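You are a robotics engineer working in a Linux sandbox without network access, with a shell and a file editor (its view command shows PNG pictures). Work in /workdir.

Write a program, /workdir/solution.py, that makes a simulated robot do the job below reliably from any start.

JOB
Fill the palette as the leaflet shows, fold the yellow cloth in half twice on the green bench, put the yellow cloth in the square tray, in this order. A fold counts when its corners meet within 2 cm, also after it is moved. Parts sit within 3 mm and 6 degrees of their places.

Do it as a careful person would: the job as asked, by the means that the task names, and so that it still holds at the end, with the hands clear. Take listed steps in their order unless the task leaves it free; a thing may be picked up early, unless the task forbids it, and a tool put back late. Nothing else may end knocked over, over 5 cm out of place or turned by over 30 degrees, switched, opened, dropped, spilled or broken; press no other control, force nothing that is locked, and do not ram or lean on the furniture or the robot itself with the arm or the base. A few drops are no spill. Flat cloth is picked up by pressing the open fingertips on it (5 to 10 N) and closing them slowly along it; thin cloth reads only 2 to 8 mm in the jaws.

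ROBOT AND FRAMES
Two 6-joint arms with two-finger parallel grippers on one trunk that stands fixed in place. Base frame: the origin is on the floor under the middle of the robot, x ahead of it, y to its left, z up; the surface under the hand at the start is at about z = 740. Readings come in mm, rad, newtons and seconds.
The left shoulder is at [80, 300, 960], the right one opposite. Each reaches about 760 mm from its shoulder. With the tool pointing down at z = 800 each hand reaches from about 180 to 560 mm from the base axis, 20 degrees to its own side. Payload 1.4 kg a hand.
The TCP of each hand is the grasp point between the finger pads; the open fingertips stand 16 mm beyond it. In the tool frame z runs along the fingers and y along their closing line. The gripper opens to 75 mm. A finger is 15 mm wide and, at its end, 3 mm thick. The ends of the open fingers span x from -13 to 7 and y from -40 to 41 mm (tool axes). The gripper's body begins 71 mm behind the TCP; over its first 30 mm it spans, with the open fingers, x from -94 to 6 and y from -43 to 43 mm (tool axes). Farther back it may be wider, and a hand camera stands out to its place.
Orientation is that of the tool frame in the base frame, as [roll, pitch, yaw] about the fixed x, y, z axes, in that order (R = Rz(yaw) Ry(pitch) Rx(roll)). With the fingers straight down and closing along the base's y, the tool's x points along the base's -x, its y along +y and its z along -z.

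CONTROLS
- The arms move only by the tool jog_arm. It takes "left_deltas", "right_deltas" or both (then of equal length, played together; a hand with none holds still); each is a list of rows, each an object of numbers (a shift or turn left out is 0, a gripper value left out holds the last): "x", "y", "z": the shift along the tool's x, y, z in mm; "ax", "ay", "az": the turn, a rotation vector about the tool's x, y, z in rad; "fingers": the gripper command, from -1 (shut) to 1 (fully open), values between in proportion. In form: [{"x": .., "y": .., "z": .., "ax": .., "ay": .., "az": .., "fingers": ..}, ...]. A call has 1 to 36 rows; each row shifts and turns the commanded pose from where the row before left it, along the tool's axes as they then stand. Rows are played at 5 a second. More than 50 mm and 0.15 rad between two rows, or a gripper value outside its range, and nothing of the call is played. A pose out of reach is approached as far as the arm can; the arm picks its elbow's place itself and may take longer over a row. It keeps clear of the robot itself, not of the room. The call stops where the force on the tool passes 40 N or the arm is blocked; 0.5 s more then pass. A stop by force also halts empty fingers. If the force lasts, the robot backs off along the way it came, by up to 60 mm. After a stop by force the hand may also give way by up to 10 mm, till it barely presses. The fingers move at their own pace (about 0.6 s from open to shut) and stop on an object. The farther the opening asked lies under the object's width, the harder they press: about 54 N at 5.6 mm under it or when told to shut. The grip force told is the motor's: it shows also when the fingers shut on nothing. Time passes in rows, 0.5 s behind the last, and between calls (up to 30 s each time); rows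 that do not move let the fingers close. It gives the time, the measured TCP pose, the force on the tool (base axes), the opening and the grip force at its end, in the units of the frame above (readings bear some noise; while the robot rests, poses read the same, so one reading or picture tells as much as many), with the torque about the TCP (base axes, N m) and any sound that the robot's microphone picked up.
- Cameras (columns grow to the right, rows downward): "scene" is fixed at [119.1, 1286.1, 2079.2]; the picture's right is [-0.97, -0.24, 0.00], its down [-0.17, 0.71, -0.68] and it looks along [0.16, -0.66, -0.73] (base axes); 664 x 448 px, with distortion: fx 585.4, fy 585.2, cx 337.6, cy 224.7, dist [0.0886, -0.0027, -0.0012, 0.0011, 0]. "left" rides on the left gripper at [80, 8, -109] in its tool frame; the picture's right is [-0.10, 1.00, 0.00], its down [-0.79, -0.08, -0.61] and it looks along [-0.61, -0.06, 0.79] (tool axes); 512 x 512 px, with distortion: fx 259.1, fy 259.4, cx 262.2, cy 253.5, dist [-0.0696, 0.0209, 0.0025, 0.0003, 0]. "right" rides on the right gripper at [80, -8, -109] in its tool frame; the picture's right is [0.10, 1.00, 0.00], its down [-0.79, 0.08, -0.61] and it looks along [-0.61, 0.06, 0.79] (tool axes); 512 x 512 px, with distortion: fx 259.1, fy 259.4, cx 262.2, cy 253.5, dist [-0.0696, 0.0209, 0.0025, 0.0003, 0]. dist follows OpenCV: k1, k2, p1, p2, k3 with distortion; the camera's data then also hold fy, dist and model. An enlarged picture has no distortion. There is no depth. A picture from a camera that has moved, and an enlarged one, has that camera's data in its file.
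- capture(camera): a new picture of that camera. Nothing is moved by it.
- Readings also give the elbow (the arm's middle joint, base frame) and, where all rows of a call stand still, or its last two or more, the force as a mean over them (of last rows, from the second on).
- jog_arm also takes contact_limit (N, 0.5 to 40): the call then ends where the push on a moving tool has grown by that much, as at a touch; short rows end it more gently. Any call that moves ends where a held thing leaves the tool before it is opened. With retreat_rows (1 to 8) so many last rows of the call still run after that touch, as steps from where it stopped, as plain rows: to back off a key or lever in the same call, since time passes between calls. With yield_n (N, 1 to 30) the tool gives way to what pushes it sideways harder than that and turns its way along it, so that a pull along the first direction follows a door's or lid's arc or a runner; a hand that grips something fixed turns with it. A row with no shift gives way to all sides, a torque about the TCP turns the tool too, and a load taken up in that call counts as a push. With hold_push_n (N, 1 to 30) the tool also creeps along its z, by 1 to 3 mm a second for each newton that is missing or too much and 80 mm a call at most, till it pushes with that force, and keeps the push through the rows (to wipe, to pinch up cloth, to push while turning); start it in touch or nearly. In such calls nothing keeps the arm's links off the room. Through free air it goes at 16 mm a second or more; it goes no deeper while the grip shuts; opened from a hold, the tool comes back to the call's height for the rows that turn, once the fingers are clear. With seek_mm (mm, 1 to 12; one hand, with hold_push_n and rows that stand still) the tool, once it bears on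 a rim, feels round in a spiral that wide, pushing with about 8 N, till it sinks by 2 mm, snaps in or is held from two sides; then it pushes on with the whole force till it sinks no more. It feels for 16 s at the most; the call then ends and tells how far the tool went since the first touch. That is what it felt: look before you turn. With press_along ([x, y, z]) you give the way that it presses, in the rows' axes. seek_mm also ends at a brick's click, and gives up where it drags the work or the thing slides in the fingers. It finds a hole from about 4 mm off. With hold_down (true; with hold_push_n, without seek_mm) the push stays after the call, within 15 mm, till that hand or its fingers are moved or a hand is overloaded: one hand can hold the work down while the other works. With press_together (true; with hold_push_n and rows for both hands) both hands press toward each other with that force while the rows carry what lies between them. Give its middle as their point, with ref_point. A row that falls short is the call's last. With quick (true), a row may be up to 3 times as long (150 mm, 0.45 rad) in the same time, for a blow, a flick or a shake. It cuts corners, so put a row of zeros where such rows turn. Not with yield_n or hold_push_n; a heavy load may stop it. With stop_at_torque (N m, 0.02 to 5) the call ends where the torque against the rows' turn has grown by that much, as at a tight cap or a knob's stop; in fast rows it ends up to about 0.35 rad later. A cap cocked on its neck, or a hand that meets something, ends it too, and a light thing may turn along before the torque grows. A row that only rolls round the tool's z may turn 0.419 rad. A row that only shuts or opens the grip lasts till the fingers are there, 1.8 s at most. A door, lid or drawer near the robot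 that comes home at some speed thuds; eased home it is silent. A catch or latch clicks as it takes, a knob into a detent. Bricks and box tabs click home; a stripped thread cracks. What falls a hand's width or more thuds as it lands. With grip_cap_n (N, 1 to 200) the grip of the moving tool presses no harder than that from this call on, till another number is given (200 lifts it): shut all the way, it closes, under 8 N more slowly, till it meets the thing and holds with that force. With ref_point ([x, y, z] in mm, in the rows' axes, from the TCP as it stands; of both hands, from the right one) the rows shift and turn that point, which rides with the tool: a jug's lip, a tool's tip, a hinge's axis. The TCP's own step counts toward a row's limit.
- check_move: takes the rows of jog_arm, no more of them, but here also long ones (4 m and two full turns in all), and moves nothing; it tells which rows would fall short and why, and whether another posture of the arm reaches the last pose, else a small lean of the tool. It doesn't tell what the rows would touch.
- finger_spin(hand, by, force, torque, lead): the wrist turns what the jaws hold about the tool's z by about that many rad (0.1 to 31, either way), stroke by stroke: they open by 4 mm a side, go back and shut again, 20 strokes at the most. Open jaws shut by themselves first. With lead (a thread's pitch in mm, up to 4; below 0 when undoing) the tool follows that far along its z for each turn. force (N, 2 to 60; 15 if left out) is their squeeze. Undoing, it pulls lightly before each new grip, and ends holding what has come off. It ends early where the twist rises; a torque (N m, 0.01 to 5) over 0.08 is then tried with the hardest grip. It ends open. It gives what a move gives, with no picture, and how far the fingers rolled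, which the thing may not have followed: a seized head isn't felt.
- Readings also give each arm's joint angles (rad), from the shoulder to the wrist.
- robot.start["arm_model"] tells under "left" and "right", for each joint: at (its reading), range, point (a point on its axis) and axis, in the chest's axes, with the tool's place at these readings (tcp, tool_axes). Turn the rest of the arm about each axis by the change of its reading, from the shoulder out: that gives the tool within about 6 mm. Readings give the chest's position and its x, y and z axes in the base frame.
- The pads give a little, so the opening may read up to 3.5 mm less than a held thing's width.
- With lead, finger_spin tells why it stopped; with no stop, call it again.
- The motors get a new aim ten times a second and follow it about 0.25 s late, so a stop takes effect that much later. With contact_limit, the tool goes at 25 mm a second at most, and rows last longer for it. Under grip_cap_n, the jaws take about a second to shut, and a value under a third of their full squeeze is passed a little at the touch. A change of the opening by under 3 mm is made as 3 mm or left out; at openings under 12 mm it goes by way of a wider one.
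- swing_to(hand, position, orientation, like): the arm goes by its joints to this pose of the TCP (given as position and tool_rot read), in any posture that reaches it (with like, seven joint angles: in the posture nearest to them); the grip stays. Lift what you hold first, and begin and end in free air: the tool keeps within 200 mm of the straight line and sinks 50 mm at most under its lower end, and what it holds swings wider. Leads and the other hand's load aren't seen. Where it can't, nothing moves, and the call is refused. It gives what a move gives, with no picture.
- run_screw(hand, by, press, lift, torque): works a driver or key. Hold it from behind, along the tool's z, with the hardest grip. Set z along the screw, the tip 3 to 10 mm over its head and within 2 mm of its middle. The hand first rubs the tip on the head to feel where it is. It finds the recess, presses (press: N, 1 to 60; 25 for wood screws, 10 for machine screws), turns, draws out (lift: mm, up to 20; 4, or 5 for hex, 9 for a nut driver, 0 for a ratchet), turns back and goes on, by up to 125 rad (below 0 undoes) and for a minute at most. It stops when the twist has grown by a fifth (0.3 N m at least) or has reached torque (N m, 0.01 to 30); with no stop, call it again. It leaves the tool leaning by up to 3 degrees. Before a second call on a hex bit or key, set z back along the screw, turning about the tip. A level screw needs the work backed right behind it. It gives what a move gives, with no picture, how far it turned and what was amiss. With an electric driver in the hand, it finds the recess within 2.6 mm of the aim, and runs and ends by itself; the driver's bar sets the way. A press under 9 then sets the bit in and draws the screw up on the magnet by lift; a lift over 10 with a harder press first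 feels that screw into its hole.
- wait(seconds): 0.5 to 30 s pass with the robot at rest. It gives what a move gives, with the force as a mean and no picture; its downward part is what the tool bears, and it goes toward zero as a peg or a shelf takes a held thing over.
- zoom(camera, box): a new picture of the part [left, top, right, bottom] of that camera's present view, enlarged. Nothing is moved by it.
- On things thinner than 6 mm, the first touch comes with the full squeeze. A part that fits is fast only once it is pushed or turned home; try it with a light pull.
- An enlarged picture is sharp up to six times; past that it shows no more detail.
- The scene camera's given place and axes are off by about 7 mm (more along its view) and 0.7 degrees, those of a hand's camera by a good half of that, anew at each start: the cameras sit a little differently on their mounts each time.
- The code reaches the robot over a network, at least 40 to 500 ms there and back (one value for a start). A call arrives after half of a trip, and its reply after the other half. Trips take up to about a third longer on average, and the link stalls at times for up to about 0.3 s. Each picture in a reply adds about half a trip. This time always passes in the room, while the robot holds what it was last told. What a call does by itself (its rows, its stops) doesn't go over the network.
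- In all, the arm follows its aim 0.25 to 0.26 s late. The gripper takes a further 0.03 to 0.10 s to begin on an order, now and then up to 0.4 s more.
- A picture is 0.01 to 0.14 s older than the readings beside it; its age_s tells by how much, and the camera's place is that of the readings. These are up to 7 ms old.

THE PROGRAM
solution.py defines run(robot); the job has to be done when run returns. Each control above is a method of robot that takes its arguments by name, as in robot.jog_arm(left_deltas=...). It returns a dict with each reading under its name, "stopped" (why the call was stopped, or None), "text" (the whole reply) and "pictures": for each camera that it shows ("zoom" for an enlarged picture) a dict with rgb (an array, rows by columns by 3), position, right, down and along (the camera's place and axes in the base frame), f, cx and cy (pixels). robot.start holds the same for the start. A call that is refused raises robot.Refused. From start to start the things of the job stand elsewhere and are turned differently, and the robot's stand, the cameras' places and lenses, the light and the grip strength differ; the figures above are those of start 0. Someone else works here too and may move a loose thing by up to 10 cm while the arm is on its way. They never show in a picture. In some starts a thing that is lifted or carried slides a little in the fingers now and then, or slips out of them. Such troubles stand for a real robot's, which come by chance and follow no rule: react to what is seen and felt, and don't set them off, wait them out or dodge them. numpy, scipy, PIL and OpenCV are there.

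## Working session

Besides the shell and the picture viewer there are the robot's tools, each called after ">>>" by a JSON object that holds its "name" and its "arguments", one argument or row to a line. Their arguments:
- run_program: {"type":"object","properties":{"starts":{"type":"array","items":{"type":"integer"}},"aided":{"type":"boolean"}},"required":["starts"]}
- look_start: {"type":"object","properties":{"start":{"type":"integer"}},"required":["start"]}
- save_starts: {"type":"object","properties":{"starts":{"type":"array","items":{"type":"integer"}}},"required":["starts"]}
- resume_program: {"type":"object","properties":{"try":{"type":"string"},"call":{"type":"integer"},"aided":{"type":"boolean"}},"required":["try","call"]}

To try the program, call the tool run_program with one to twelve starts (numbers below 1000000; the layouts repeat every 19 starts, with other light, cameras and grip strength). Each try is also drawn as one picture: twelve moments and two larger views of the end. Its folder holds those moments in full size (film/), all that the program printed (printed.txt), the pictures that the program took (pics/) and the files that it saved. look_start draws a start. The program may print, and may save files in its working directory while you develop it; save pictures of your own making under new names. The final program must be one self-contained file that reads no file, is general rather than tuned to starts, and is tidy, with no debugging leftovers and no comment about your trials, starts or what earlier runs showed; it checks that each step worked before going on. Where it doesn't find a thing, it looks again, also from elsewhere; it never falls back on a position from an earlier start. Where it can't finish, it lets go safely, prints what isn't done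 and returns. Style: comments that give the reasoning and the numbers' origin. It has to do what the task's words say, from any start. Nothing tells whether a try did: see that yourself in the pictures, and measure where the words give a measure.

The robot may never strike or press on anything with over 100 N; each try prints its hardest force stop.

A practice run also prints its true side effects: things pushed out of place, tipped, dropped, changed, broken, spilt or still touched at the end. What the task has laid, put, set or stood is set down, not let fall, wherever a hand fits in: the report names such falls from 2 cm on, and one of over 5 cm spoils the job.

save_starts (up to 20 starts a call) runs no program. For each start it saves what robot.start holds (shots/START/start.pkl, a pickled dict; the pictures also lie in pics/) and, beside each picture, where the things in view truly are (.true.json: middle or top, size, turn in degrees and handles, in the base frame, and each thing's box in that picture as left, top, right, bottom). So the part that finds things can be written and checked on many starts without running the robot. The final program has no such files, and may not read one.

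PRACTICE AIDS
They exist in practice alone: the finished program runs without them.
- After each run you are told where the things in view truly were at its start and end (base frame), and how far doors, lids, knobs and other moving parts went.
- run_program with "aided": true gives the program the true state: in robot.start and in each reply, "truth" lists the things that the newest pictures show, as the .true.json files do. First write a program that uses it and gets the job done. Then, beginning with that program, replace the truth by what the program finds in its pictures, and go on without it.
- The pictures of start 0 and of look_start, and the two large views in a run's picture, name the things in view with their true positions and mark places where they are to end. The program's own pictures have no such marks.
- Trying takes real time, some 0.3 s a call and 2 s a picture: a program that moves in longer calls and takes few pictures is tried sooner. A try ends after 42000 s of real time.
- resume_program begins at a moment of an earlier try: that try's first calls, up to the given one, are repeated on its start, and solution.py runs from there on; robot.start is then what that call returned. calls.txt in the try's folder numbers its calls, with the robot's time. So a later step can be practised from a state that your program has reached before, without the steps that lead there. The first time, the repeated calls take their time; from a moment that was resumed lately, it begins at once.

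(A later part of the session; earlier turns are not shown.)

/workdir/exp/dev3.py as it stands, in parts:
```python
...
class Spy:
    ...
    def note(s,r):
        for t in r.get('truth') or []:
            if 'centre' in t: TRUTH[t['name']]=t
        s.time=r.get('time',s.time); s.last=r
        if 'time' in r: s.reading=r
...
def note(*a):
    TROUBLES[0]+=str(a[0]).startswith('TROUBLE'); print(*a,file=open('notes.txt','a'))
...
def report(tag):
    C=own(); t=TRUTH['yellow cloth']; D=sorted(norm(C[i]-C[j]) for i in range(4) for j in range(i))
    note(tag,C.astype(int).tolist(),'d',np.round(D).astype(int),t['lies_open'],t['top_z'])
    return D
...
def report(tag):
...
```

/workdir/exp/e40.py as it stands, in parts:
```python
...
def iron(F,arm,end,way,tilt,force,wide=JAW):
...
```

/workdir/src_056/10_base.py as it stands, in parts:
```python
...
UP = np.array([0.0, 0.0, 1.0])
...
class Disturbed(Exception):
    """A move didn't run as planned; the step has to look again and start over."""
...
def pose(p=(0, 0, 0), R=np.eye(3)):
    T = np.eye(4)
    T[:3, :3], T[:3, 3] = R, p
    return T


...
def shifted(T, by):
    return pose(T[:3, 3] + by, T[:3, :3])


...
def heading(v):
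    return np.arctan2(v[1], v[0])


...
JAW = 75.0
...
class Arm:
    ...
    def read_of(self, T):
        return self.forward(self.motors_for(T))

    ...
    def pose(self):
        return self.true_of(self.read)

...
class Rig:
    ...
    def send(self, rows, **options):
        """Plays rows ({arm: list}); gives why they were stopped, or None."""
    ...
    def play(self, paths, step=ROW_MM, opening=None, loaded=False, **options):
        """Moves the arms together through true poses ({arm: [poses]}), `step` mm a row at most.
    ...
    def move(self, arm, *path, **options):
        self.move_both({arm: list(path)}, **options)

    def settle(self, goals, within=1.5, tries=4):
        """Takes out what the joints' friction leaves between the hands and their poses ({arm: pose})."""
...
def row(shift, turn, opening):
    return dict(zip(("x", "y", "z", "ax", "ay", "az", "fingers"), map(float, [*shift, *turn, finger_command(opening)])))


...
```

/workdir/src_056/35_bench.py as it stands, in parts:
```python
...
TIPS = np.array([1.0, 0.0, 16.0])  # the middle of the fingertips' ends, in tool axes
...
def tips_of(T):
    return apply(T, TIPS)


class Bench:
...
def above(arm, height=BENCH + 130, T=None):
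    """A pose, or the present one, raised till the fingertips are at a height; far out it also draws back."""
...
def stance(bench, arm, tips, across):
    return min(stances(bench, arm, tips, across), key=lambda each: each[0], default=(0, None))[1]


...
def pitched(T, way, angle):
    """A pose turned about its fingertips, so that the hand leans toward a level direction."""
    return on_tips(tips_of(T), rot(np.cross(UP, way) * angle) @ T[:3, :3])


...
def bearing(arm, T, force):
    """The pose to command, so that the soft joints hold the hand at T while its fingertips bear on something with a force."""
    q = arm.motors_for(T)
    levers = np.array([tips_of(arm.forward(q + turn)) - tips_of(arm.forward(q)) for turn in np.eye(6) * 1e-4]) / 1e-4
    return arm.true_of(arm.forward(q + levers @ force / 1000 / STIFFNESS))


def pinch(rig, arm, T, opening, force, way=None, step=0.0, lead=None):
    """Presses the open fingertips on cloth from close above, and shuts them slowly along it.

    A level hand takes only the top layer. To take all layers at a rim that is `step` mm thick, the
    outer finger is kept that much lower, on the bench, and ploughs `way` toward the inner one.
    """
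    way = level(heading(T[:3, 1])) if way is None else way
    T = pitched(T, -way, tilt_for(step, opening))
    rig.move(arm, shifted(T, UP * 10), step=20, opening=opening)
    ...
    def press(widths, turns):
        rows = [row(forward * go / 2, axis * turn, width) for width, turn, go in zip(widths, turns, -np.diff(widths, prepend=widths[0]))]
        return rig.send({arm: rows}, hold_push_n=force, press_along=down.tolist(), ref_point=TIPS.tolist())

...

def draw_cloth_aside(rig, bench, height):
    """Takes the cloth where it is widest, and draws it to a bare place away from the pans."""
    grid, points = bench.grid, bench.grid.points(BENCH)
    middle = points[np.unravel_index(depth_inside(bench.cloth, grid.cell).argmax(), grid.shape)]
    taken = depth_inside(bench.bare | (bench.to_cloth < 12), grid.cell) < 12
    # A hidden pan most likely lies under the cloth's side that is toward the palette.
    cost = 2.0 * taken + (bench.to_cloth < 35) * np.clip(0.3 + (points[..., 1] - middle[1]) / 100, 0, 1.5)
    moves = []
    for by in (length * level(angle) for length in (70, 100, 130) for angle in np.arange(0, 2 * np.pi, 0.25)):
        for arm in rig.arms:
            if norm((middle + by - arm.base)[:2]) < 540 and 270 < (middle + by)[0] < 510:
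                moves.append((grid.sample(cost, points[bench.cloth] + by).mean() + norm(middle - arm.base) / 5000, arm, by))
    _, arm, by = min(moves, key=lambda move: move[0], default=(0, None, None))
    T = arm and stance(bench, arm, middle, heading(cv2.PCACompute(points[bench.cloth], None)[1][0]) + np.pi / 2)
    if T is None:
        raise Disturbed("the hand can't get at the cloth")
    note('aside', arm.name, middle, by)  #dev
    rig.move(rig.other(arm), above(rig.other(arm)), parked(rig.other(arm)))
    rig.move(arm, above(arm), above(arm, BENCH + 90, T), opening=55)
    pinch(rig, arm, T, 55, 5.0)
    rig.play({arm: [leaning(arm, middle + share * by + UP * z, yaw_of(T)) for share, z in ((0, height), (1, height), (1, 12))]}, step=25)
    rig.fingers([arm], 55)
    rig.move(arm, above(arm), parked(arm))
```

```bash
cd /workdir && cat src/45_fill.py src/90_run.py src/50_tray.py
```

```text
# ------------------------------------------------------------------ filling the palette

GRIP_DEPTH = 8.0    # of the fingertips under a pan's top; a seated pan stands 10 mm proud
CARRY = BENCH + 58  # with the fingertips this high, a held pan just clears the others
SLOPE = 0.14        # of a pan as it enters its well: its low corner lies 3.6 mm or more under the others
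ROLL = 1.1          # turned this far, a pan topples onto its next face (from 0.97 rad on)


def finger_points(opening):
    """Points on the last 26 mm of both fingers, in tool axes (see FINGER)."""
    return np.array([[x, side * (opening / 2 + y), 16 - back] for side in (-1, 1) for back in (0, 8, 16, 26)
                     for x in np.linspace(-4 - 0.8 * back, 6, 4) for y in (0, 2.5 + 0.15 * back)])


def nearest_twin(T, to):
    """Of the poses in which a pan looks the same, or its bare shell does, the nearest to another."""
    twins = [T @ pose(MIDDLE, turn) @ pose(-MIDDLE) for turn in (np.eye(3), rot_z(np.pi), rot_x(np.pi), rot_y(np.pi))]
    return max(twins, key=lambda twin: np.trace(twin[:3, :3].T @ to[:3, :3]))


def sits(T, seat_pose):
    """Whether a pan is in its place: the job allows 3 mm and 6 degrees."""
    miss = inverse(seat_pose) @ nearest_twin(T, seat_pose)
    return T[2, 2] > 0 and norm(miss[:3, 3]) < 3 and norm(rot_vector(miss[:3, :3])) < 5 * DEG


class Filler:
    """Brings the pans into their wells with the left hand."""

    def __init__(self, rig, palette):
        self.rig, self.arm, self.palette = rig, rig.left, palette
        self.bench, self.seated, self.loose = None, [], []
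        self.held = None    # the held pan's pose in the tool's frame
        self.origin = None  # where it was taken from
        self.uncovered = 0  # how often the cloth was moved

    # ---- planning

    def gap(self, T, opening, own):
        """How far the fingers are from the other pans and the cloth at a pose; 0 where the hand can't go."""
        fingers = apply(T, finger_points(opening))
        local = apply(inverse(self.palette), fingers)
        floor = np.where(within(local[:, 0], local[:, 1], PALETTE_HALF), PALETTE_TOP - 2.5, BENCH + 1.5)
        if np.any(fingers[:, 2] < floor) or not self.bench.allows(self.arm, T, opening=opening):
            return 0.0
        others = [pan for pan in self.loose if pan is not own] + [Pan(seat(self.palette, colour)) for colour in self.seated]
        to_cloth = self.bench.grid.sample(self.bench.to_cloth, fingers[fingers[:, 2] < BENCH + 25]).min(initial=20)
        return min([to_cloth] + [pan.gap(fingers) for pan in others if norm(pan.middle - T[:3, 3]) < 90])

    def grips(self, pan, for_well):
        """Ways to pinch a pan by two opposite faces: (cost, the tool's pose in the pan's frame, the axis pinched)."""
        for lean in np.arange(-0.35, 0.36, 0.05) if for_well else np.arange(-1.1, 1.11, 0.05):
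            # A leant fingertip reaches deeper with one of its corners, which lie 5 mm off its middle.
            depth = GRIP_DEPTH - 5 * abs(np.sin(lean)) * for_well if pan.upright else min(PAN[pan.standing] / 2, 13)
            tips = pan.middle + pan.up * (PAN[pan.standing] / 2 - depth)
            for axis in {0, 1, 2} - {pan.standing}:
                for across in (pan.pose[:3, axis], -pan.pose[:3, axis]):
                    T = on_tips(tips, np.column_stack([np.cross(pan.up, across), across, -pan.up]) @ rot_y(lean))
                    gap = self.gap(T, PAN[axis] + 10, pan)
                    if gap > 1 and self.arm.slack(shifted(T, pan.up * 30)) > 0.03:
                        yield abs(lean) + self.strain(T, gap), inverse(pan.pose) @ T, axis

    def strain(self, T, gap):
        return 0.1 * max(0, 6 - gap) + 2 * max(0, 0.2 - self.arm.slack(T))

    def best_move(self, pan, goals, for_well):
        """The cheapest (grip, axis, goal) that takes a pan to one of goals(axis), or None."""
        moves = []
        for cost, grip, axis in self.grips(pan, for_well):
            for extra, goal in goals(axis):
                gap = min(self.gap(goal @ grip, PAN[axis] + more, pan) for more in (0, 5))
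                if gap > 1.5 and self.arm.slack(shifted(goal @ grip, UP * 25)) > 0.03:
                    moves.append((cost + extra + self.strain(goal @ grip, gap), grip, axis, goal))
        return min(moves, key=lambda move: move[0])[1:] if moves else None

    def free_spot(self, pan):
        """A bare place on the bench where the arm can take a pan from all sides."""
        points = self.bench.grid.points(BENCH)
        room = depth_inside(self.bench.bare, self.bench.grid.cell)
        for other in self.loose:
            if other is not pan:
                room = np.minimum(room, norm(points - other.middle) - 20)
        score = np.minimum(room, 70) - 0.3 * np.abs(norm(points[..., :2] - self.arm.base[:2]) - 350) - 0.02 * norm(points - pan.middle)
        score[(points[..., 0] < 270) | (points[..., 1] < 120)] = -np.inf
        return points[np.unravel_index(score.argmax(), score.shape)]

    def resting_goals(self, pan, axis, spot):
        """Poses to set a pan down at a spot: as it lies, or, better, rolled toward having its paint up."""
        across = pan.pose[:3, axis]
        levelled = np.column_stack([across, np.cross(pan.up, across), pan.up]).T @ pan.pose[:3, :3]
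        # Let go on one of its edges, a pan that is rolled by half a radian still drops back flat.
        turns = [(3.0 * (not pan.upright) + 2 * abs(roll), rot_x(roll) @ levelled) for roll in (0, 0.25, -0.25, 0.5, -0.5)]
        if not pan.upright and axis != 2:
            turns += [(0.0, rot_x(roll) @ levelled) for roll in (ROLL, -ROLL) if (rot_x(roll) @ levelled)[2, 2] > levelled[2, 2] + 0.4]
        # With the jaws closing toward the shoulder, the wrist is free to lean far to either side.
        for cost, R in turns:
            for yaw in heading(spot - self.arm.base) + np.array([0, np.pi]):
                T = pose(spot, rot_z(yaw) @ R) @ pose(-MIDDLE)
                yield cost, shifted(T, UP * (BENCH + 0.5 - apply(T, box_points(PAN))[:, 2].min()))

    # ---- looking

    def sight(self, expected, painted=True, span=75):
        """The pose of a pan that lies about as expected, or None."""
        view = self.rig.look(self.arm, expected[:3, 3], span)
        T = follow_paint(view, expected) if painted else None
        if T is None:
            middle = apply(expected, MIDDLE)
            others = [pan for pan in self.loose if norm(pan.middle - middle) > 14]
            pans = pans_in(view, expected[:3, 3], 14) or [white_shell(view, middle, others) if expected[2, 2] < 0.75 else None]
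            T = pans[0].pose if pans[0] else None
        return None if T is None else nearest_twin(T, expected)

    def sight_seat(self, colour, pan):
        """Where a picture from close above shows a colour's seat, with a pan hiding part of the palette."""
        filled = [WELL_COLOURS.index(each) for each in self.seated]
        view = self.rig.look(self.arm, seat(self.palette, colour)[:3, 3] + 30 * self.arm.pose[:3, 0], 210)
        hidden = view.silhouette(apply(inverse(view.pose) @ pan, box_points(PAN)), 6)
        # Seen with the hand turned another way, the palette may seem to lie a few mm off.
        for offset in ([0, 0, 0], [4, 0, 0], [-4, 0, 0], [0, 4, 0], [0, -4, 0]):
            seen = fit_palette(view, self.palette @ pose(offset), filled, hidden)
            if seen is not None:
                self.palette = lying_flat(view.pose @ seen, PALETTE_TOP)
                return seat(view.pose @ seen, colour)
        raise Disturbed("the palette isn't where it was")

    def check_palette(self):
        """Finds the palette anew and notes which pans sit in it; gives those that lie on it otherwise."""
        rig, arm = self.rig, self.arm
        filled = [WELL_COLOURS.index(each) for each in self.seated]
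        for distance, turn in ((260, 0.0), (340, 0.7), (400, -0.7)):
            hover(rig, self.bench, arm, self.palette[:3, 3], distance, turn)
            view = rig.look(arm)
            seen = search_palette(view, filled, self.palette)
            if seen is not None:
                break
        else:
            raise Disturbed("the palette is nowhere to be seen")
        self.palette = lying_flat(view.pose @ seen, PALETTE_TOP)
        hover(rig, self.bench, arm, apply(self.palette, WELLS.mean(0)), 250, 0.0)
        view = rig.look(arm)
        seen = fit_palette(view, self.palette, filled)
        palette, pans = self.palette if seen is None else view.pose @ seen, []
        for x in (-60, 8, 70):
            for y in (28, -28):
                view = rig.look(arm, apply(palette, [x, y, 5]), 120)
                pans += [pan for pan in pans_in(view) if all(norm(pan.middle - other.middle) > 15 for other in pans)]
        homes = {colour: pan for colour in STEPS for pan in pans if pan.hue == hue_of(colour) and sits(pan.pose, seat(palette, colour))}
        self.seated = [colour for colour in STEPS if colour in homes]
        # An empty well looks like black paint that is nearer to the camera, behind which lies the well's middle.
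        empty = lambda pan: pan.hue == "black" and norm(apply(palette, WELLS) - view.on_plane(view.project(pan.pose[:3, 3]), PALETTE_TOP)).min() < 6
        return [pan for pan in pans if pan not in homes.values() and not empty(pan)
                and within(*apply(inverse(palette), pan.middle)[:2], PALETTE_HALF)]

    def take_stock(self, on_palette):
        """Finds all loose pans; where some are missing, it looks from other sides and under the cloth."""
        for turn in (0.0, 0.9, -0.9):
            self.bench = survey(self.rig, self.palette)
            count = len(STEPS) - len(self.seated)
            self.loose = on_palette + loose_pans(self.rig, self.bench, count - len(on_palette), turn)
            note('stock', len(self.loose), self.rig.robot.time, self.rig.robot.calls, *['\n   ' + s for s in pan_errs(self.loose)])  #dev
            if len(self.loose) >= count:
                return
            if turn > 0 or (turn == 0 and not self.uncovered):
                self.uncover()

    def uncover(self):
        """Moves the cloth; from the second time on it is lifted, since a dragged cloth may take a pan along."""
        self.uncovered += 1
        draw_cloth_aside(self.rig, self.bench, 20 if self.uncovered == 1 else 170)

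    # ---- moving

    def travel(self, T, **options):
        self.rig.move(self.arm, above(self.arm, CARRY), above(self.arm, CARRY, T), T, **options)

    def pick(self, pan, grip, width):
        rig, arm, T = self.rig, self.arm, pan.pose
        self.travel(shifted(T @ grip, pan.up * 24), opening=width + (10 if pan.upright else 24))
        for _ in range(3):
            T = self.sight(T, pan.hue is not None)
            if T is None:
                raise Disturbed("a pan isn't where it was")
            # The picture tells the pan's place and heading better than its slope.
            T = pose(T[:3, 3], rot(pan.up * (rot_vector(T[:3, :3] @ pan.pose[:3, :3].T) @ pan.up)) @ pan.pose[:3, :3])
            if norm((T @ grip)[:3, 3] + pan.up * 24 - arm.pose[:3, 3]) < 7:
                break
            rig.move(arm, shifted(T @ grip, pan.up * 24))
        rig.move(arm, shifted(T @ grip, pan.up * 14), opening=width + 10)
        rig.settle({arm: shifted(T @ grip, pan.up * 14)}, 1.2, 2)
        rig.move(arm, T @ grip, step=7)
        rig.settle({arm: T @ grip}, 1.0, 2)
        held = inverse(arm.pose) @ T
        rig.fingers([arm], 0)
        if abs(arm.width - width + 1.5) > 3.5:  # the pads give by about 1.5 mm
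            raise Disturbed("the jaws didn't close on a pan")
        self.held, self.origin = held, T
        self.loose.remove(pan)
        rig.move(arm, shifted(arm.pose, pan.up * 12), step=12)

    def set_down(self, goal):
        rig, arm = self.rig, self.arm
        self.travel(shifted(goal, UP * 8) @ inverse(self.held))
        rig.move(arm, goal @ inverse(self.held), step=4)
        self.let_go(14)

    def let_go(self, more):
        self.held = None
        self.rig.fingers([self.arm], min(JAW, self.arm.width + 1.5 + more))
        self.rig.move(self.arm, above(self.arm, tips_of(self.arm.pose)[2] + 26, self.arm.pose), step=13)

    def insert(self, colour, goal):
        """The joints' friction leaves 1 mm of error, more than a well's play. So the pan goes in corner
        first, 2.5 mm clear of the walls, slides against them and is set straight there."""
        rig, arm = self.rig, self.arm

        def tool(corner, slope, outward, height):
            pivot = at_height(corner * PAN[:2] / 2, -PAN[2])
            turn = rot(slope * np.array([-corner[1], corner[0], 0]))
            return goal @ pose(pivot + at_height(corner * outward, height), turn) @ pose(-pivot) @ inverse(self.held)

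        for attempt in range(4):
            self.travel(shifted(goal, UP * (WELL_DEPTH + 13)) @ inverse(self.held))
            T = self.sight(arm.pose @ self.held, span=60)
            if T is None:
                raise Disturbed("the pan doesn't show in the fingers")
            self.held, goal = inverse(arm.pose) @ T, nearest_twin(self.sight_seat(colour, T), goal)
            leant = {tuple(corner): tool(corner, SLOPE, 2, 0) for corner in CORNERS}
            corners = [corner for corner, T in leant.items() if hand_is_clear(arm, T, BENCH, 0.0, arm.width)] or leant
            corner = np.array(sorted(corners, key=lambda corner: -arm.slack(leant[corner]))[attempt % len(corners)])
            start = tool(corner, SLOPE, -2.5, WELL_DEPTH + 3)
            rig.move(arm, start, step=10)
            rig.settle({arm: start}, 0.9, 2)
            stages = [(SLOPE, -2.5, WELL_DEPTH - 4), (SLOPE, 2, WELL_DEPTH - 4.5), (SLOPE / 2, 2, WELL_DEPTH - 5.5), (0, 1.5, 0), (0, 0, -2.5)]
            rig.play({arm: [tool(corner, *stage) for stage in stages]}, step=2.5, loaded=True)
            # Fingertips that hold the pan low meet the palette first; the pan then drops the rest.
            short = (arm.pose @ self.held)[2, 3] - goal[2, 3]
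            tips = apply(arm.pose, finger_points(arm.width))[:, 2].min() - (goal[2, 3] - PAN[2] + WELL_DEPTH)
            note('  down', corner, 'held', self.held[:3, 3], apply(inverse(goal), (arm.pose @ self.held)[:3, 3]), round(tips, 1), arm.force)  #dev
            if short < 4 or (tips < 1.5 and short < 6):
                break
        else:
            raise Disturbed("a pan doesn't go into its well")
        self.let_go(5)
        T = self.sight(goal)
        if T is None or not sits(T, self.sight_seat(colour, T)):
            raise Disturbed("a pan doesn't sit in its well")
        self.seated.append(colour)

    def recover(self):
        """Frees the hand: a pan that is still in it goes back to where it was."""
        if self.held is not None and self.arm.width > 12:
            try:
                self.set_down(self.origin)
            except Disturbed:
                pass
        self.let_go(10)

    def slide_palette(self, y):
        """Pushes the palette lengthwise, with the flat sides of both fingers, till its middle is seen near a y."""
        rig, arm = self.rig, self.arm
        for _ in range(3):
            by = (y - self.palette[1, 3]) / self.palette[1, 0]
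            if abs(by) < 12:
                return
            along = self.palette[:3, 0] * np.sign(by)
            T = eased(arm, on_tips(at_height(self.palette[:3, 3] - along * (PALETTE_HALF[0] + 5), BENCH + 7), hand_down(heading(-along))))
            self.travel(shifted(T, UP * 25 - along * 12), opening=JAW)
            rig.move(arm, shifted(T, -along * 12), shifted(T, along * abs(by)), step=6)
            rig.settle({arm: shifted(T, along * abs(by))}, 4, 2)
            rig.move(arm, shifted(arm.pose, -along * 18), shifted(arm.pose, UP * 50 - along * 18), step=12)
            self.check_palette()
            note('palette', round(y), self.palette[:3, 3], 'true', TRUTH['china palette']['centre'], TRUTH['china palette']['yaw'], len(self.seated))  #dev

    # ---- the steps

    def shift(self, pan):
        """Sets a pan down where it is easy to reach, and turns its paint up if it can."""
        spot = self.free_spot(pan)
        if pan.upright and norm(pan.middle - spot) < 25:
            raise Disturbed("the hand can't get at a well")
        move = self.best_move(pan, lambda axis: self.resting_goals(pan, axis, spot), False)
        if move is None:
            if self.bench.grid.sample(self.bench.to_cloth, pan.middle[None])[0] < 45:
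                self.uncover()
            raise Disturbed("the hand can't get at a pan")
        grip, axis, goal = move
        note('shift', pan.hue, pan.middle, 'to', spot, 'axis', axis, 'up', round(pan.pose[2, 2], 2), round(goal[2, 2], 2), 'lean', round(np.arccos(-(pan.pose @ grip)[2, 2] * .99999) / DEG), round(np.arccos(-(goal @ grip)[2, 2] * .99999) / DEG), 'call', self.rig.robot.calls)  #dev
        self.pick(pan, grip, PAN[axis])
        self.set_down(goal)
        self.loose += pans_at(self.rig, self.bench, spot + UP * 20, self.loose)

    def advance(self):
        """Puts the next pan into its well, or does what has to be done for that."""
        colour = next(colour for colour in STEPS if colour not in self.seated)
        pans = sorted((pan for pan in self.loose if pan.hue == hue_of(colour)), key=lambda pan: -pan.shade)
        # Orange is about 1.1 times as bright as the rim beside it, brown 0.65 times.
        if colour == "orange" and len(pans) == 1 and pans[0].shade < 0.85 and "brown" not in self.seated:
            pans = []
        pans = pans or [pan for pan in self.loose if pan.hue is None]
        if not pans:
            raise Disturbed(f"the {colour} pan is missing")
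        pan, goal = pans[0], seat(self.palette, colour)
        # Between the rows of wells the fingers have 26 mm, between neighbours in a row only 8.
        seats = lambda axis: [(0.3 * (axis == 0), goal @ pose(R=rot_z(turn))) for turn in (0, np.pi)]
        move = self.best_move(pan, seats, True) if pan.upright else None
        if move is None:
            return self.shift(pan)
        grip, axis, goal = move
        TAG[0] = colour; note('place', colour, pan.middle, 'axis', axis, 'lean', round(np.arccos(-grip[2, 2] * .99999) / DEG), 't', self.rig.robot.time, 'call', self.rig.robot.calls)  #dev
        self.pick(pan, grip, PAN[axis])
        self.insert(colour, goal)

    def fill(self):
        trouble = None
        for attempt in range(7):
            try:
                if attempt:
                    self.recover()
                TAG[0] = 'stock'  #dev
                self.take_stock(self.check_palette() if self.bench else [])
                for _ in range(2 * len(STEPS)):
                    if len(self.seated) < len(STEPS):
                        self.advance()
                TAG[0] = 'check'  #dev
                self.check_palette()
                if len(self.seated) == len(STEPS):
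                    return
                note('TROUBLE check', self.seated)  #dev
            except Disturbed as error:
                trouble = error
                note('TROUBLE', error, self.rig.robot.calls, len(LOG))  #dev
        raise GiveUp(str(trouble))


# ------------------------------------------------------------------ the job

def do_job(rig, to_do):
    """Takes the steps in their order, and strikes each off the list once it is seen to be done."""
    filler = Filler(rig, calibrate(rig))
    filler.fill()
    to_do.remove("fill the palette")

    # Where the palette's end lies in the cloth's place, it is pushed aside for the while.
    home = filler.palette[1, 3]
    end = apply(filler.palette, PALETTE_CORNERS)[:, 1].min()
    filler.slide_palette(home + max(0, RIGHTMOST + SIDE / 2 + 12 - end))
    folder = Folder(rig, filler.palette)
    try:
        folder.fold_into_tray()
        to_do.remove("fold the cloth twice")
        to_do.remove("put the cloth in the tray")
        print(f"The cloth lies in the tray; its corners are seen {folder.gap:.0f} mm apart.")
    finally:
        TAG[0] = 'home'  #dev
        if folder.tray_home is not None:
            folder.move_tray(folder.tray_home, 20, 0.2)
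        filler.slide_palette(home)
        to_do.remove("put tray and palette back")

    # The cloth may have brushed a pan out of its well.
    filler.check_palette()
    if len(filler.seated) < len(STEPS):
        to_do.append("fill the palette")
        filler.fill()
        to_do.remove("fill the palette")


def run(robot):
    rig = Rig(robot)
    to_do = ["fill the palette", "fold the cloth twice", "put the cloth in the tray", "put tray and palette back"]
    try:
        do_job(rig, to_do)
    except (GiveUp, Disturbed, robot.Refused) as error:
        trouble(error)  #dev
        print(f"Stopped: {error}. Not done: {', '.join(to_do) or 'the last check'}.")
    for arm in rig.arms:
        rig.fingers([arm], max(arm.opening, 30))
        step_aside(rig, arm, 50)


# ------------------------------------------------------------------ the tray

TRAY_HALF, TRAY_WALL = 110.0, 6.0
TRAY_FLOOR, TRAY_TOP = BENCH + 5, BENCH + 30


def find_tray(views):
    """The tray's pose at the height of its floor, turned by less than 45 degrees."""
    def shape(x, y):
        out = np.maximum(abs(x), abs(y)) - TRAY_HALF
        band, around = (out > -18) & (out < 0), (out >= 0) & (out < 18)
        return band / band.sum() - around / around.sum()

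    # Upright walls stand where the pictures show wood both at their foot and at their top.
    grid = Bench.grid
    wood, other = np.zeros((2,) + grid.shape)
    for view in views:
        green, wooden, _ = materials(view)
        wood += view.from_above(wooden, grid, TRAY_TOP)
        other += np.maximum(view.from_above(green, grid, BENCH), view.from_above(green, grid, TRAY_TOP))
    score, T = match_shape(np.clip(wood, 0, 1) * np.clip(1 - other, 0, 1), grid, shape, 185, np.arange(-45, 45, 1.5) * DEG)
    if score < 0.55:
        raise Disturbed("the tray is nowhere to be seen")
    return shifted(T, UP * TRAY_FLOOR)


def slide_tray(rig, bench, tray, goal):
    """Takes the tray by its right wall, and slides it along the bench to another pose: sideways first, then in or out."""
    arm = rig.right
    wall = at_height(apply(tray, [0, TRAY_WALL / 2 - TRAY_HALF, 0]), TRAY_TOP - 14)
    moves = [T @ inverse(tray) for T in (shifted(goal, [tray[0, 3] - goal[0, 3], 0, 0]), goal)]
    ways = [(cost, T) for cost, T in stances(bench, arm, wall, heading(tray[:3, 1]))
            if all(bench.allows(arm, move @ T, BENCH + 25, 0.04) for move in moves)]
    if not ways:
        raise Disturbed("the hand can't get at the tray")
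    T = min(ways, key=lambda way: way[0])[1]
    rig.move(arm, above(arm), above(arm, BENCH + 90, T), shifted(T, UP * 30), opening=26)
    rig.settle({arm: shifted(T, UP * 30)}, 2, 2)
    rig.move(arm, T, step=10)
    rig.fingers([arm], 0)
    held = 2 < arm.width < 10
    if held:
        rig.move(arm, *[move @ T for move in moves], step=15)
    rig.fingers([arm], 22)
    rig.move(arm, shifted(arm.pose, UP * 30), above(arm), step=25)
    if not held:
        raise Disturbed("the jaws didn't close on the tray")
```

```bash
cd /workdir && tail -5 runs/056_start61/notes.txt | cut -c1-400; tail -8 runs/056_start61/calls.txt | cut -c1-600; tail -6 runs/056_start61/trace.txt | cut -c1-140; grep -h "^palette" runs/05[456]_start*/notes.txt
```

```text
  down [ 1. -1.] held [-0.5 -0.2  6.8] [-1.1 -0.2  7.3] 7.7 [-2.4  6.3 22.1]
  down [-1. -1.] held [-0.4 -0.2  6.8] [-3.5 -5.6  7.2] 7.8 [-0.3  3.8 14.4]
  down [ 1. -1.] held [-0.4 -0.2  6.8] [ 0.6 -0.   1.2] 2.0 [-1.3  2.3 11.2]
  call 323 jog_arm None [('left hand out of reach, approached as far as the arm can', "row 1 (row 1: the arm would meet the robot's body; short by 8.0 mm and 0.035 rad)")]
TROUBLE the hand fell short [('do_job', 2590), ('slide_palette', 1502), ('settle', 323), ('move_both', 310)]
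322 454.0 s jog_arm
323 454.9 s jog_arm
324 455.8 s jog_arm
325 456.9 s jog_arm
326 458.1 s jog_arm
327 459.0 s jog_arm
328 460.3 s jog_arm
329 462.0 s jog_arm
324 check 455.8 [252.6, 205.5, 764.0] [222.1, -529.0, 1002.4] 75.0 75.0 1.3 0.2 [[260.0, -47.0, 741.0], [304.0, -156.0, 741.0], [362.0, -157
325 check 456.9 [242.2, 237.1, 810.9] [222.1, -529.0, 1002.4] 75.0 75.0 -1.9 0.1 [[260.0, -47.0, 741.0], [304.0, -156.0, 741.0], [362.0, -15
326 check 458.1 [244.2, 289.0, 843.8] [222.1, -529.0, 1002.4] 75.0 75.0 -0.4 0.4 [[260.0, -47.0, 741.0], [304.0, -156.0, 741.0], [362.0, -15
327 check 459.0 [244.3, 288.8, 843.7] [222.1, -529.0, 1002.4] 75.0 75.0 0.0 0.1 [[260.0, -47.0, 741.0], [304.0, -156.0, 741.0], [362.0, -157
328 check 460.3 [244.3, 288.8, 843.7] [252.6, -572.1, 1047.6] 75.0 75.0 0.5 -1.7 [[260.0, -47.0, 741.0], [304.0, -156.0, 741.0], [362.0, -15
329 check 462.0 [244.3, 288.8, 843.7] [281.4, -669.9, 1088.8] 75.0 75.0 -0.6 -3.0 [[260.0, -47.0, 741.0], [304.0, -156.0, 741.0], [362.0, -1
palette 296 [262.7 298.6 756. ] true [261.0, 297.0, 748.0] -90.0 8
palette 297 [259.3 296.1 756. ] true [259.0, 296.0, 748.0] -90.0 8
palette 303 [357.2 312.4 756. ] true [355.0, 309.0, 748.0] -84.0 8
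palette 258 [367.7 251.8 756. ] true [367.0, 249.0, 748.0] -82.0 8
```

```bash
cd /workdir && tail -12 runs/056_start61/trace.txt | cut -c1-90; cat runs/056_start61/printed.txt | tail -5 | cut -c1-300; grep -n "def hand_is_clear" -A22 src/*.py; grep -n "PALETTE_" src/30_calib.py | head; for s in 65 69 75; do echo $s; grep -n "check" runs/056_start$s/trace.txt | tail -16 | cut -c1-70; done
```

```text
311 check 440.5 [293.9, 262.3, 896.2] [222.4, -528.8, 1002.4] 44.0 75.0 -0.3 -0.1 [[260.0,
312 check 441.6 [293.8, 262.5, 896.2] [222.2, -529.0, 1002.4] 44.0 75.0 -0.1 -0.3 [[260.0,
320 check 448.6 [243.1, 112.5, 786.9] [222.1, -529.1, 1002.4] 75.0 75.0 0.3 0.1 [[260.0, -
321 check 452.9 [257.1, 151.6, 764.2] [222.1, -529.0, 1002.4] 75.0 75.0 0.8 -1.5 [[260.0, 
322 check 454.0 [263.8, 178.1, 765.1] [222.2, -529.0, 1002.4] 75.0 75.0 7.9 0.0 [[260.0, -
323 check 454.9 [259.6, 193.9, 764.2] [222.1, -529.1, 1002.4] 75.0 75.0 2.1 0.6 [[260.0, -
324 check 455.8 [252.6, 205.5, 764.0] [222.1, -529.0, 1002.4] 75.0 75.0 1.3 0.2 [[260.0, -
325 check 456.9 [242.2, 237.1, 810.9] [222.1, -529.0, 1002.4] 75.0 75.0 -1.9 0.1 [[260.0, 
326 check 458.1 [244.2, 289.0, 843.8] [222.1, -529.0, 1002.4] 75.0 75.0 -0.4 0.4 [[260.0, 
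327 check 459.0 [244.3, 288.8, 843.7] [222.1, -529.0, 1002.4] 75.0 75.0 0.0 0.1 [[260.0, -
328 check 460.3 [244.3, 288.8, 843.7] [252.6, -572.1, 1047.6] 75.0 75.0 0.5 -1.7 [[260.0, 
329 check 462.0 [244.3, 288.8, 843.7] [281.4, -669.9, 1088.8] 75.0 75.0 -0.6 -3.0 [[260.0,
Stopped: the hand fell short. Not done: fold the cloth twice, put the cloth in the tray, put tray and palette back.
 | end gap 216 real 538 t 462.0
src/30_calib.py:106:def hand_is_clear(arm, T, floor, margin=0.08, opening=JAW):
src/30_calib.py-107-    """Whether the arm reaches T with all of the hand above `floor` and clear of the robot's chest plate."""
src/30_calib.py-108-    hand = hand_points(opening)
src/30_calib.py-109-    x, _, z = apply(T, hand).T
src/30_calib.py-110-    # The plate reaches to x = 130. Below z = 850 the robot keeps its hands, as it reads them, beyond x = 159.
src/30_calib.py-111-    if z.min() < floor or np.any((z < 1100) & (x < 140)) or arm.slack(T) < margin:
src/30_calib.py-112-        return False
src/30_calib.py-113-    return not np.any((z < 862) & (apply(arm.read_of(T), hand)[:, 0] < 162))
src/30_calib.py-114-
src/30_calib.py-115-
src/30_calib.py-116-def camera_on(arm, R, target, distance, ray=(0.0, -0.42)):
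src/30_calib.py-117-    """The TCP pose, turned as R, whose camera has `target` at that distance along a ray (x, y at depth 1)."""
src/30_calib.py-118-    return pose(target - R @ apply(arm.mount, unit([*ray, 1]) * distance), R)
src/30_calib.py-119-
src/30_calib.py-120-
src/30_calib.py-121-def calibration_poses(arm, palette, count):
src/30_calib.py-122-    """Poses that see all the palette and, together, tell most about the arm's errors."""
src/30_calib.py-123-    rng = np.random.default_rng(0)
src/30_calib.py-124-    errors, candidates = arm.errors, []
src/30_calib.py-125-    toward_palette = heading(palette[:3, 3] - arm.base)
src/30_calib.py-126-    for _ in range(4000):
src/30_calib.py-127-        R = hand_down(toward_palette + rng.uniform(-1.7, 1.7), rng.uniform(0, 0.9), rng.uniform(-np.pi, np.pi))
src/30_calib.py-128-        T = camera_on(arm, R, palette[:3, 3], rng.uniform(220, 400), (rng.uniform(-0.5, 0.5), rng.uniform(-0.6, -0.35)))
7:PALETTE_HALF, PALETTE_TOP = (100.0, 60.0), BENCH + 16
12:PALETTE_CORNERS = np.column_stack([CORNERS * PALETTE_HALF, np.zeros(4)])
51:    outline, outward = rectangle_edges((0, 0), PALETTE_HALF, 0, 5)
65:        body = within(x, y, PALETTE_HALF)
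68:        dark = np.any([within(x, y, np.add(PALETTE_HALF, 10)) & ~body] + [w for i, w in enumerate(wells) if i not in filled], axis=0)
78:    score, guess = match_shape(view.from_above(contrast, grid, PALETTE_TOP), grid, shape, 132, yaws)
79:    return fit_palette(view, shifted(guess, UP * PALETTE_TOP), filled, rough=True) if score > 0.15 else None
129:        seen = apply(inverse(T @ arm.mount) @ palette, PALETTE_CORNERS)
142:                       for change in np.diag(PALETTE_SPREAD) * 0.01]
146:    known, chosen = np.eye(len(ERROR_SPREAD) + len(PALETTE_SPREAD)), []
65
1134:1444 check1 2133.1 [260.1, 327.1, 881.3] [237.1, -102.7, 823.0] 7
1135:1445 check1 2134.3 [260.1, 327.0, 881.3] [237.1, -102.8, 823.0] 7
1136:1447 check1 2136.6 [260.1, 327.0, 881.4] [250.4, -91.6, 812.1] 74
1137:1448 check1 2137.8 [260.1, 327.0, 881.4] [250.2, -91.1, 812.1] 74
1138:1449 check1 2139.1 [260.1, 327.0, 881.4] [250.2, -91.1, 812.1] 74
1608:2018 check1 3004.7 [368.0, 171.5, 1017.3] [369.6, -329.9, 1015.2]
1609:2019 check1 3007.4 [266.9, 190.2, 818.4] [370.0, -330.4, 1015.7] 
1610:2020 check1 3008.6 [266.6, 190.3, 818.3] [370.0, -330.4, 1015.7] 
1611:2022 check1 3010.8 [276.3, 177.7, 811.9] [370.0, -330.4, 1015.7] 
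1612:2023 check1 3012.0 [276.5, 177.1, 812.4] [370.1, -330.4, 1015.7] 
1613:2024 check1 3013.3 [276.5, 177.1, 812.4] [370.1, -330.4, 1015.7] 
1614:2026 check1 3015.6 [279.7, 326.5, 883.8] [370.1, -330.2, 1015.7] 
1615:2027 check1 3018.6 [279.8, 326.4, 883.7] [251.1, -111.0, 819.1] 7
1616:2028 check1 3019.8 [279.8, 326.4, 883.7] [251.2, -111.1, 819.2] 7
1617:2030 check1 3021.9 [279.8, 326.4, 883.7] [264.9, -98.0, 812.1] 74
1618:2031 check1 3023.1 [279.9, 326.4, 883.8] [265.3, -98.1, 812.1] 74
69
1053:1355 check1 1770.1 [277.9, 185.4, 815.5] [369.6, -328.0, 1019.3] 
1054:1357 check1 1772.0 [278.3, 327.8, 880.3] [369.6, -328.0, 1019.3] 
1055:1358 check1 1774.8 [278.4, 327.7, 880.2] [264.4, -123.9, 819.0] 7
1056:1359 check1 1775.8 [278.4, 327.7, 880.2] [264.3, -123.8, 819.0] 7
1057:1361 check1 1777.5 [278.4, 327.7, 880.3] [276.0, -111.0, 812.4] 7
1058:1362 check1 1778.5 [278.4, 327.7, 880.3] [276.3, -110.8, 812.4] 7
1726:2179 check1 2871.5 [369.5, 181.3, 1013.6] [369.9, -330.3, 1019.6]
1727:2180 check1 2874.3 [255.9, 176.2, 817.2] [370.0, -330.2, 1019.7] 
1728:2181 check1 2875.3 [255.9, 176.3, 817.2] [369.9, -330.2, 1019.7] 
1729:2183 check1 2877.0 [269.8, 163.3, 815.8] [369.9, -330.2, 1019.7] 
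1730:2184 check1 2878.1 [270.1, 163.1, 815.8] [369.9, -330.2, 1019.7] 
1731:2186 check1 2880.2 [269.2, 326.9, 882.9] [370.0, -330.0, 1019.7] 
1732:2187 check1 2882.9 [269.3, 326.9, 882.9] [264.8, -150.8, 818.1] 7
1733:2188 check1 2884.0 [269.3, 326.9, 882.9] [264.7, -150.8, 818.2] 7
1734:2190 check1 2885.7 [269.4, 326.9, 882.9] [276.5, -136.3, 812.1] 7
1735:2191 check1 2886.7 [269.4, 326.9, 882.9] [276.6, -136.2, 812.2] 7
75
291:398 check 639.2 [377.6, 324.4, 997.0] [377.3, -174.2, 1005.3] 74.9
292:401 check 641.4 [460.3, 327.2, 1017.1] [459.0, -175.9, 1027.6] 74.
293:402 check 642.6 [460.2, 326.1, 1017.4] [458.9, -175.7, 1027.8] 74.
294:403 check 643.9 [460.3, 326.1, 1017.4] [459.0, -175.7, 1027.8] 74.
295:406 check 647.5 [460.3, 326.0, 1017.5] [233.4, -525.0, 999.8] 74.9
412:553 check1 896.2 [366.9, 188.1, 1014.2] [370.3, -330.0, 1018.5] 74
413:554 check1 899.0 [285.0, 188.4, 809.7] [370.3, -331.0, 1018.6] 74.
414:555 check1 900.3 [284.9, 188.5, 809.7] [370.3, -330.9, 1018.6] 74.
415:557 check1 902.5 [296.3, 174.9, 808.3] [370.3, -331.1, 1018.6] 74.
416:558 check1 903.7 [297.1, 174.5, 808.8] [370.4, -331.0, 1018.6] 74.
417:559 check1 905.0 [297.1, 174.5, 808.8] [370.4, -331.0, 1018.6] 74.
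418:561 check1 907.5 [297.0, 327.9, 883.2] [370.4, -330.9, 1018.6] 74.
419:562 check1 910.2 [297.1, 328.1, 883.3] [276.0, -111.1, 815.6] 74.9
420:563 check1 911.5 [297.2, 328.2, 883.3] [275.7, -110.8, 815.7] 74.9
421:565 check1 913.7 [297.2, 328.1, 883.3] [285.4, -100.3, 813.9] 74.9
422:566 check1 915.0 [297.2, 328.1, 883.3] [285.6, -100.1, 814.0] 74.9
```

```bash
cd /workdir && python3 - <<'E'
import re
def sub(f,a,b):
    s=open(f).read(); assert s.count(a)==1,(f,a,s.count(a)); open(f,'w').write(s.replace(a,b))
f='src/35_bench.py'
sub(f,'''def draw_cloth_aside(''','''def iron(rig, bench, arm, rim, way):
    """Strokes the top layer flat along `way` and out over a rim: the hind finger holds the cloth while the jaws open."""
    widths, force = np.linspace(14, JAW, 13), 6.0
    T = stance(bench, arm, rim + way * (12 - JAW / 2), heading(way))
    if T is None:
        raise Disturbed("the cloth's rim is out of reach")
    # The stroke tilts the hand by 0.05 rad onto the front finger; if that bears the more, it drags all of the cloth along.
    T = pitched(shifted(T, -way * np.ptp(widths) / 2), -way, 0.06)
    rig.move(arm, above(arm, rim[2] + 45), above(arm, rim[2] + 45, T), shifted(T, UP * 16), opening=widths[0])
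    rig.settle({arm: shifted(T, UP * 16)}, 2, 2)
    rig.play({arm: [T]}, step=6)
    rig.play({arm: [bearing(arm, shifted(T, UP * 2), -UP * force * 0.85)]}, step=6, loaded=True)
    press(rig, arm, force, [widths[0]] * 4)
    a = arm.pose; report('   pressed')  #dev
    press(rig, arm, force, [*widths, JAW], way)
    tl = lambda P: round(float(np.arcsin(P[2, 1] * np.sign(P[:3, 1] @ way))), 3); note('  IRON', arm.name, tl(a), tl(arm.pose), 'down', tips_of(a) - tips_of(T), 'slid', tips_of(arm.pose) - tips_of(a), 'lean', round(np.arccos(-T[2, 2]), 2)); report('   swept')  #dev
    arm.opening, arm.aim = JAW, arm.read_of(bearing(arm, arm.pose, -UP * force * 0.85))
    rig.play({arm: [above(arm, tips_of(arm.pose)[2] + 12, arm.pose)]}, step=10)
    rig.move(arm, above(arm, rim[2] + 55, arm.pose))


def draw_cloth_aside(''')
sub(f,'''def pinch(rig, arm''','''def press(rig, arm, force, widths, way=0 * UP, tilts=None):
    """Keeps the fingertips pressed down while the jaws go through widths; tells why it stopped, or None.

    With a way, only one finger goes that way and the other one stands, and the hand goes through tilts against it.
    """
    down, forward, axis = np.array([-UP, way, np.cross(way, UP)]) @ arm.pose[:3, :3]
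    turns = np.zeros(len(widths)) if tilts is None else np.diff(tilts, prepend=np.arcsin(arm.pose[2, 1] * np.sign(arm.pose[:3, 1] @ way)))
    rows = [row(forward * abs(go) / 2, axis * turn, width) for width, turn, go in zip(widths, turns, np.diff(widths, prepend=widths[0]))]
    return rig.send({arm: rows}, hold_push_n=force, press_along=down.tolist(), ref_point=TIPS.tolist())


def pinch(rig, arm''')
E
grep -n "def pinch" -A36 src/35_bench.py | sed -n 1,40p >/dev/null; cat mk3.sh; cat exp/t9.py
```

```text
#!/bin/sh
# dev build of an experiment on the cloth
cd /workdir; cat src/[1-8]*.py exp/dev3.py "$@" > solution.py; python3 exp/names.py solution.py
"kinematic dry run of main(): t9.py START"
import sys,os,re; sys.path.insert(0,'/workdir/exp'); from fake import *
for n in map(int,sys.argv[1:]):
    os.makedirs(f'/tmp/f/099_start{n}',exist_ok=True); os.chdir(f'/tmp/f/099_start{n}'); os.system('rm -f *')
    G={}; exec(compile(open('/workdir/solution.py').read(),'solution.py','exec'),G); globals().update({k:v for k,v in G.items() if k not in('G','n')})
    fk=Fake(n,G); rig,pal=setup(fk); fk.rig=rig; LIMIT[:]=[1e5,100,1e5]
    L=pickle.load(open(f'/workdir/runs/053_start{n}/log.pkl','rb'))
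    def mk(l):
        a=getattr(rig,l['cam']); r,w=a.read,a.width; a.read=l['read']; a.width=l['width']; v=View(l['pic'],a); a.read,a.width=r,w; return v
    B=Bench([mk(l) for l in L[:6]],pal); G['survey']=lambda *a:B; st=G['slide_tray']
    def st2(r,b,t,g): o=fk.shut; fk.shut=6; st(r,b,t,g); fk.shut=o; G['find_tray']=lambda v:g
    G['slide_tray']=st2; G['outermost']=lambda v,p,*a:p; G['stacked_corners']=lambda v,c,o:np.array([c,c])
    def true(C): TRUTH['yellow cloth']=dict(TRUTH['yellow cloth'],own_corners=np.array(C).tolist())
    sq=lambda m,hx,hy,a=0:np.array([m+rot_z(a)@[x*hx,y*hy,0] for x,y in ((-1,-1),(1,-1),(1,1),(-1,1))])
    def after(name,g):
        f=getattr(Folder,name)
        def h(F,*a): r=f(F,*a); g(F); return r
        setattr(Folder,name,h)
    def flat(F): fk.poly=sq(F.place,154,154); true(fk.poly); fk.shut=2.2
    def half(F): fk.poly=sq(at_height([F.hem+67,F.place[1]-5],740),78,154); true(fk.poly[[3,3,0,0]]); fk.shut=4; IDX[:]=[0,1,2,3]
    def quarter(F): fk.poly=sq(at_height([F.hem+67,F.place[1]+67],740),78,82); fk.shut=4.5; true(fk.poly[[3,3,3,3]])
    def intray(F): fk.poly=sq(F.tray[:3,3],78,82); true(fk.poly[[3,3,3,3]])
    after('plan_room',flat); after('fold_once',half); after('fold_again',quarter); after('put_in_tray',intray)
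    try: main(rig,pal)
    except Exception as e: print('EXC',repr(e),[(x.name,x.lineno) for x in traceback.extract_tb(e.__traceback__)][1:])
    print(n,round(fk.t),' '.join(STORY).replace('\n',';')[:600]); sys.stdout.flush(); os.system(r'grep -h "TROUB\|IRON\|^room" notes.txt | cut -c1-200')
```

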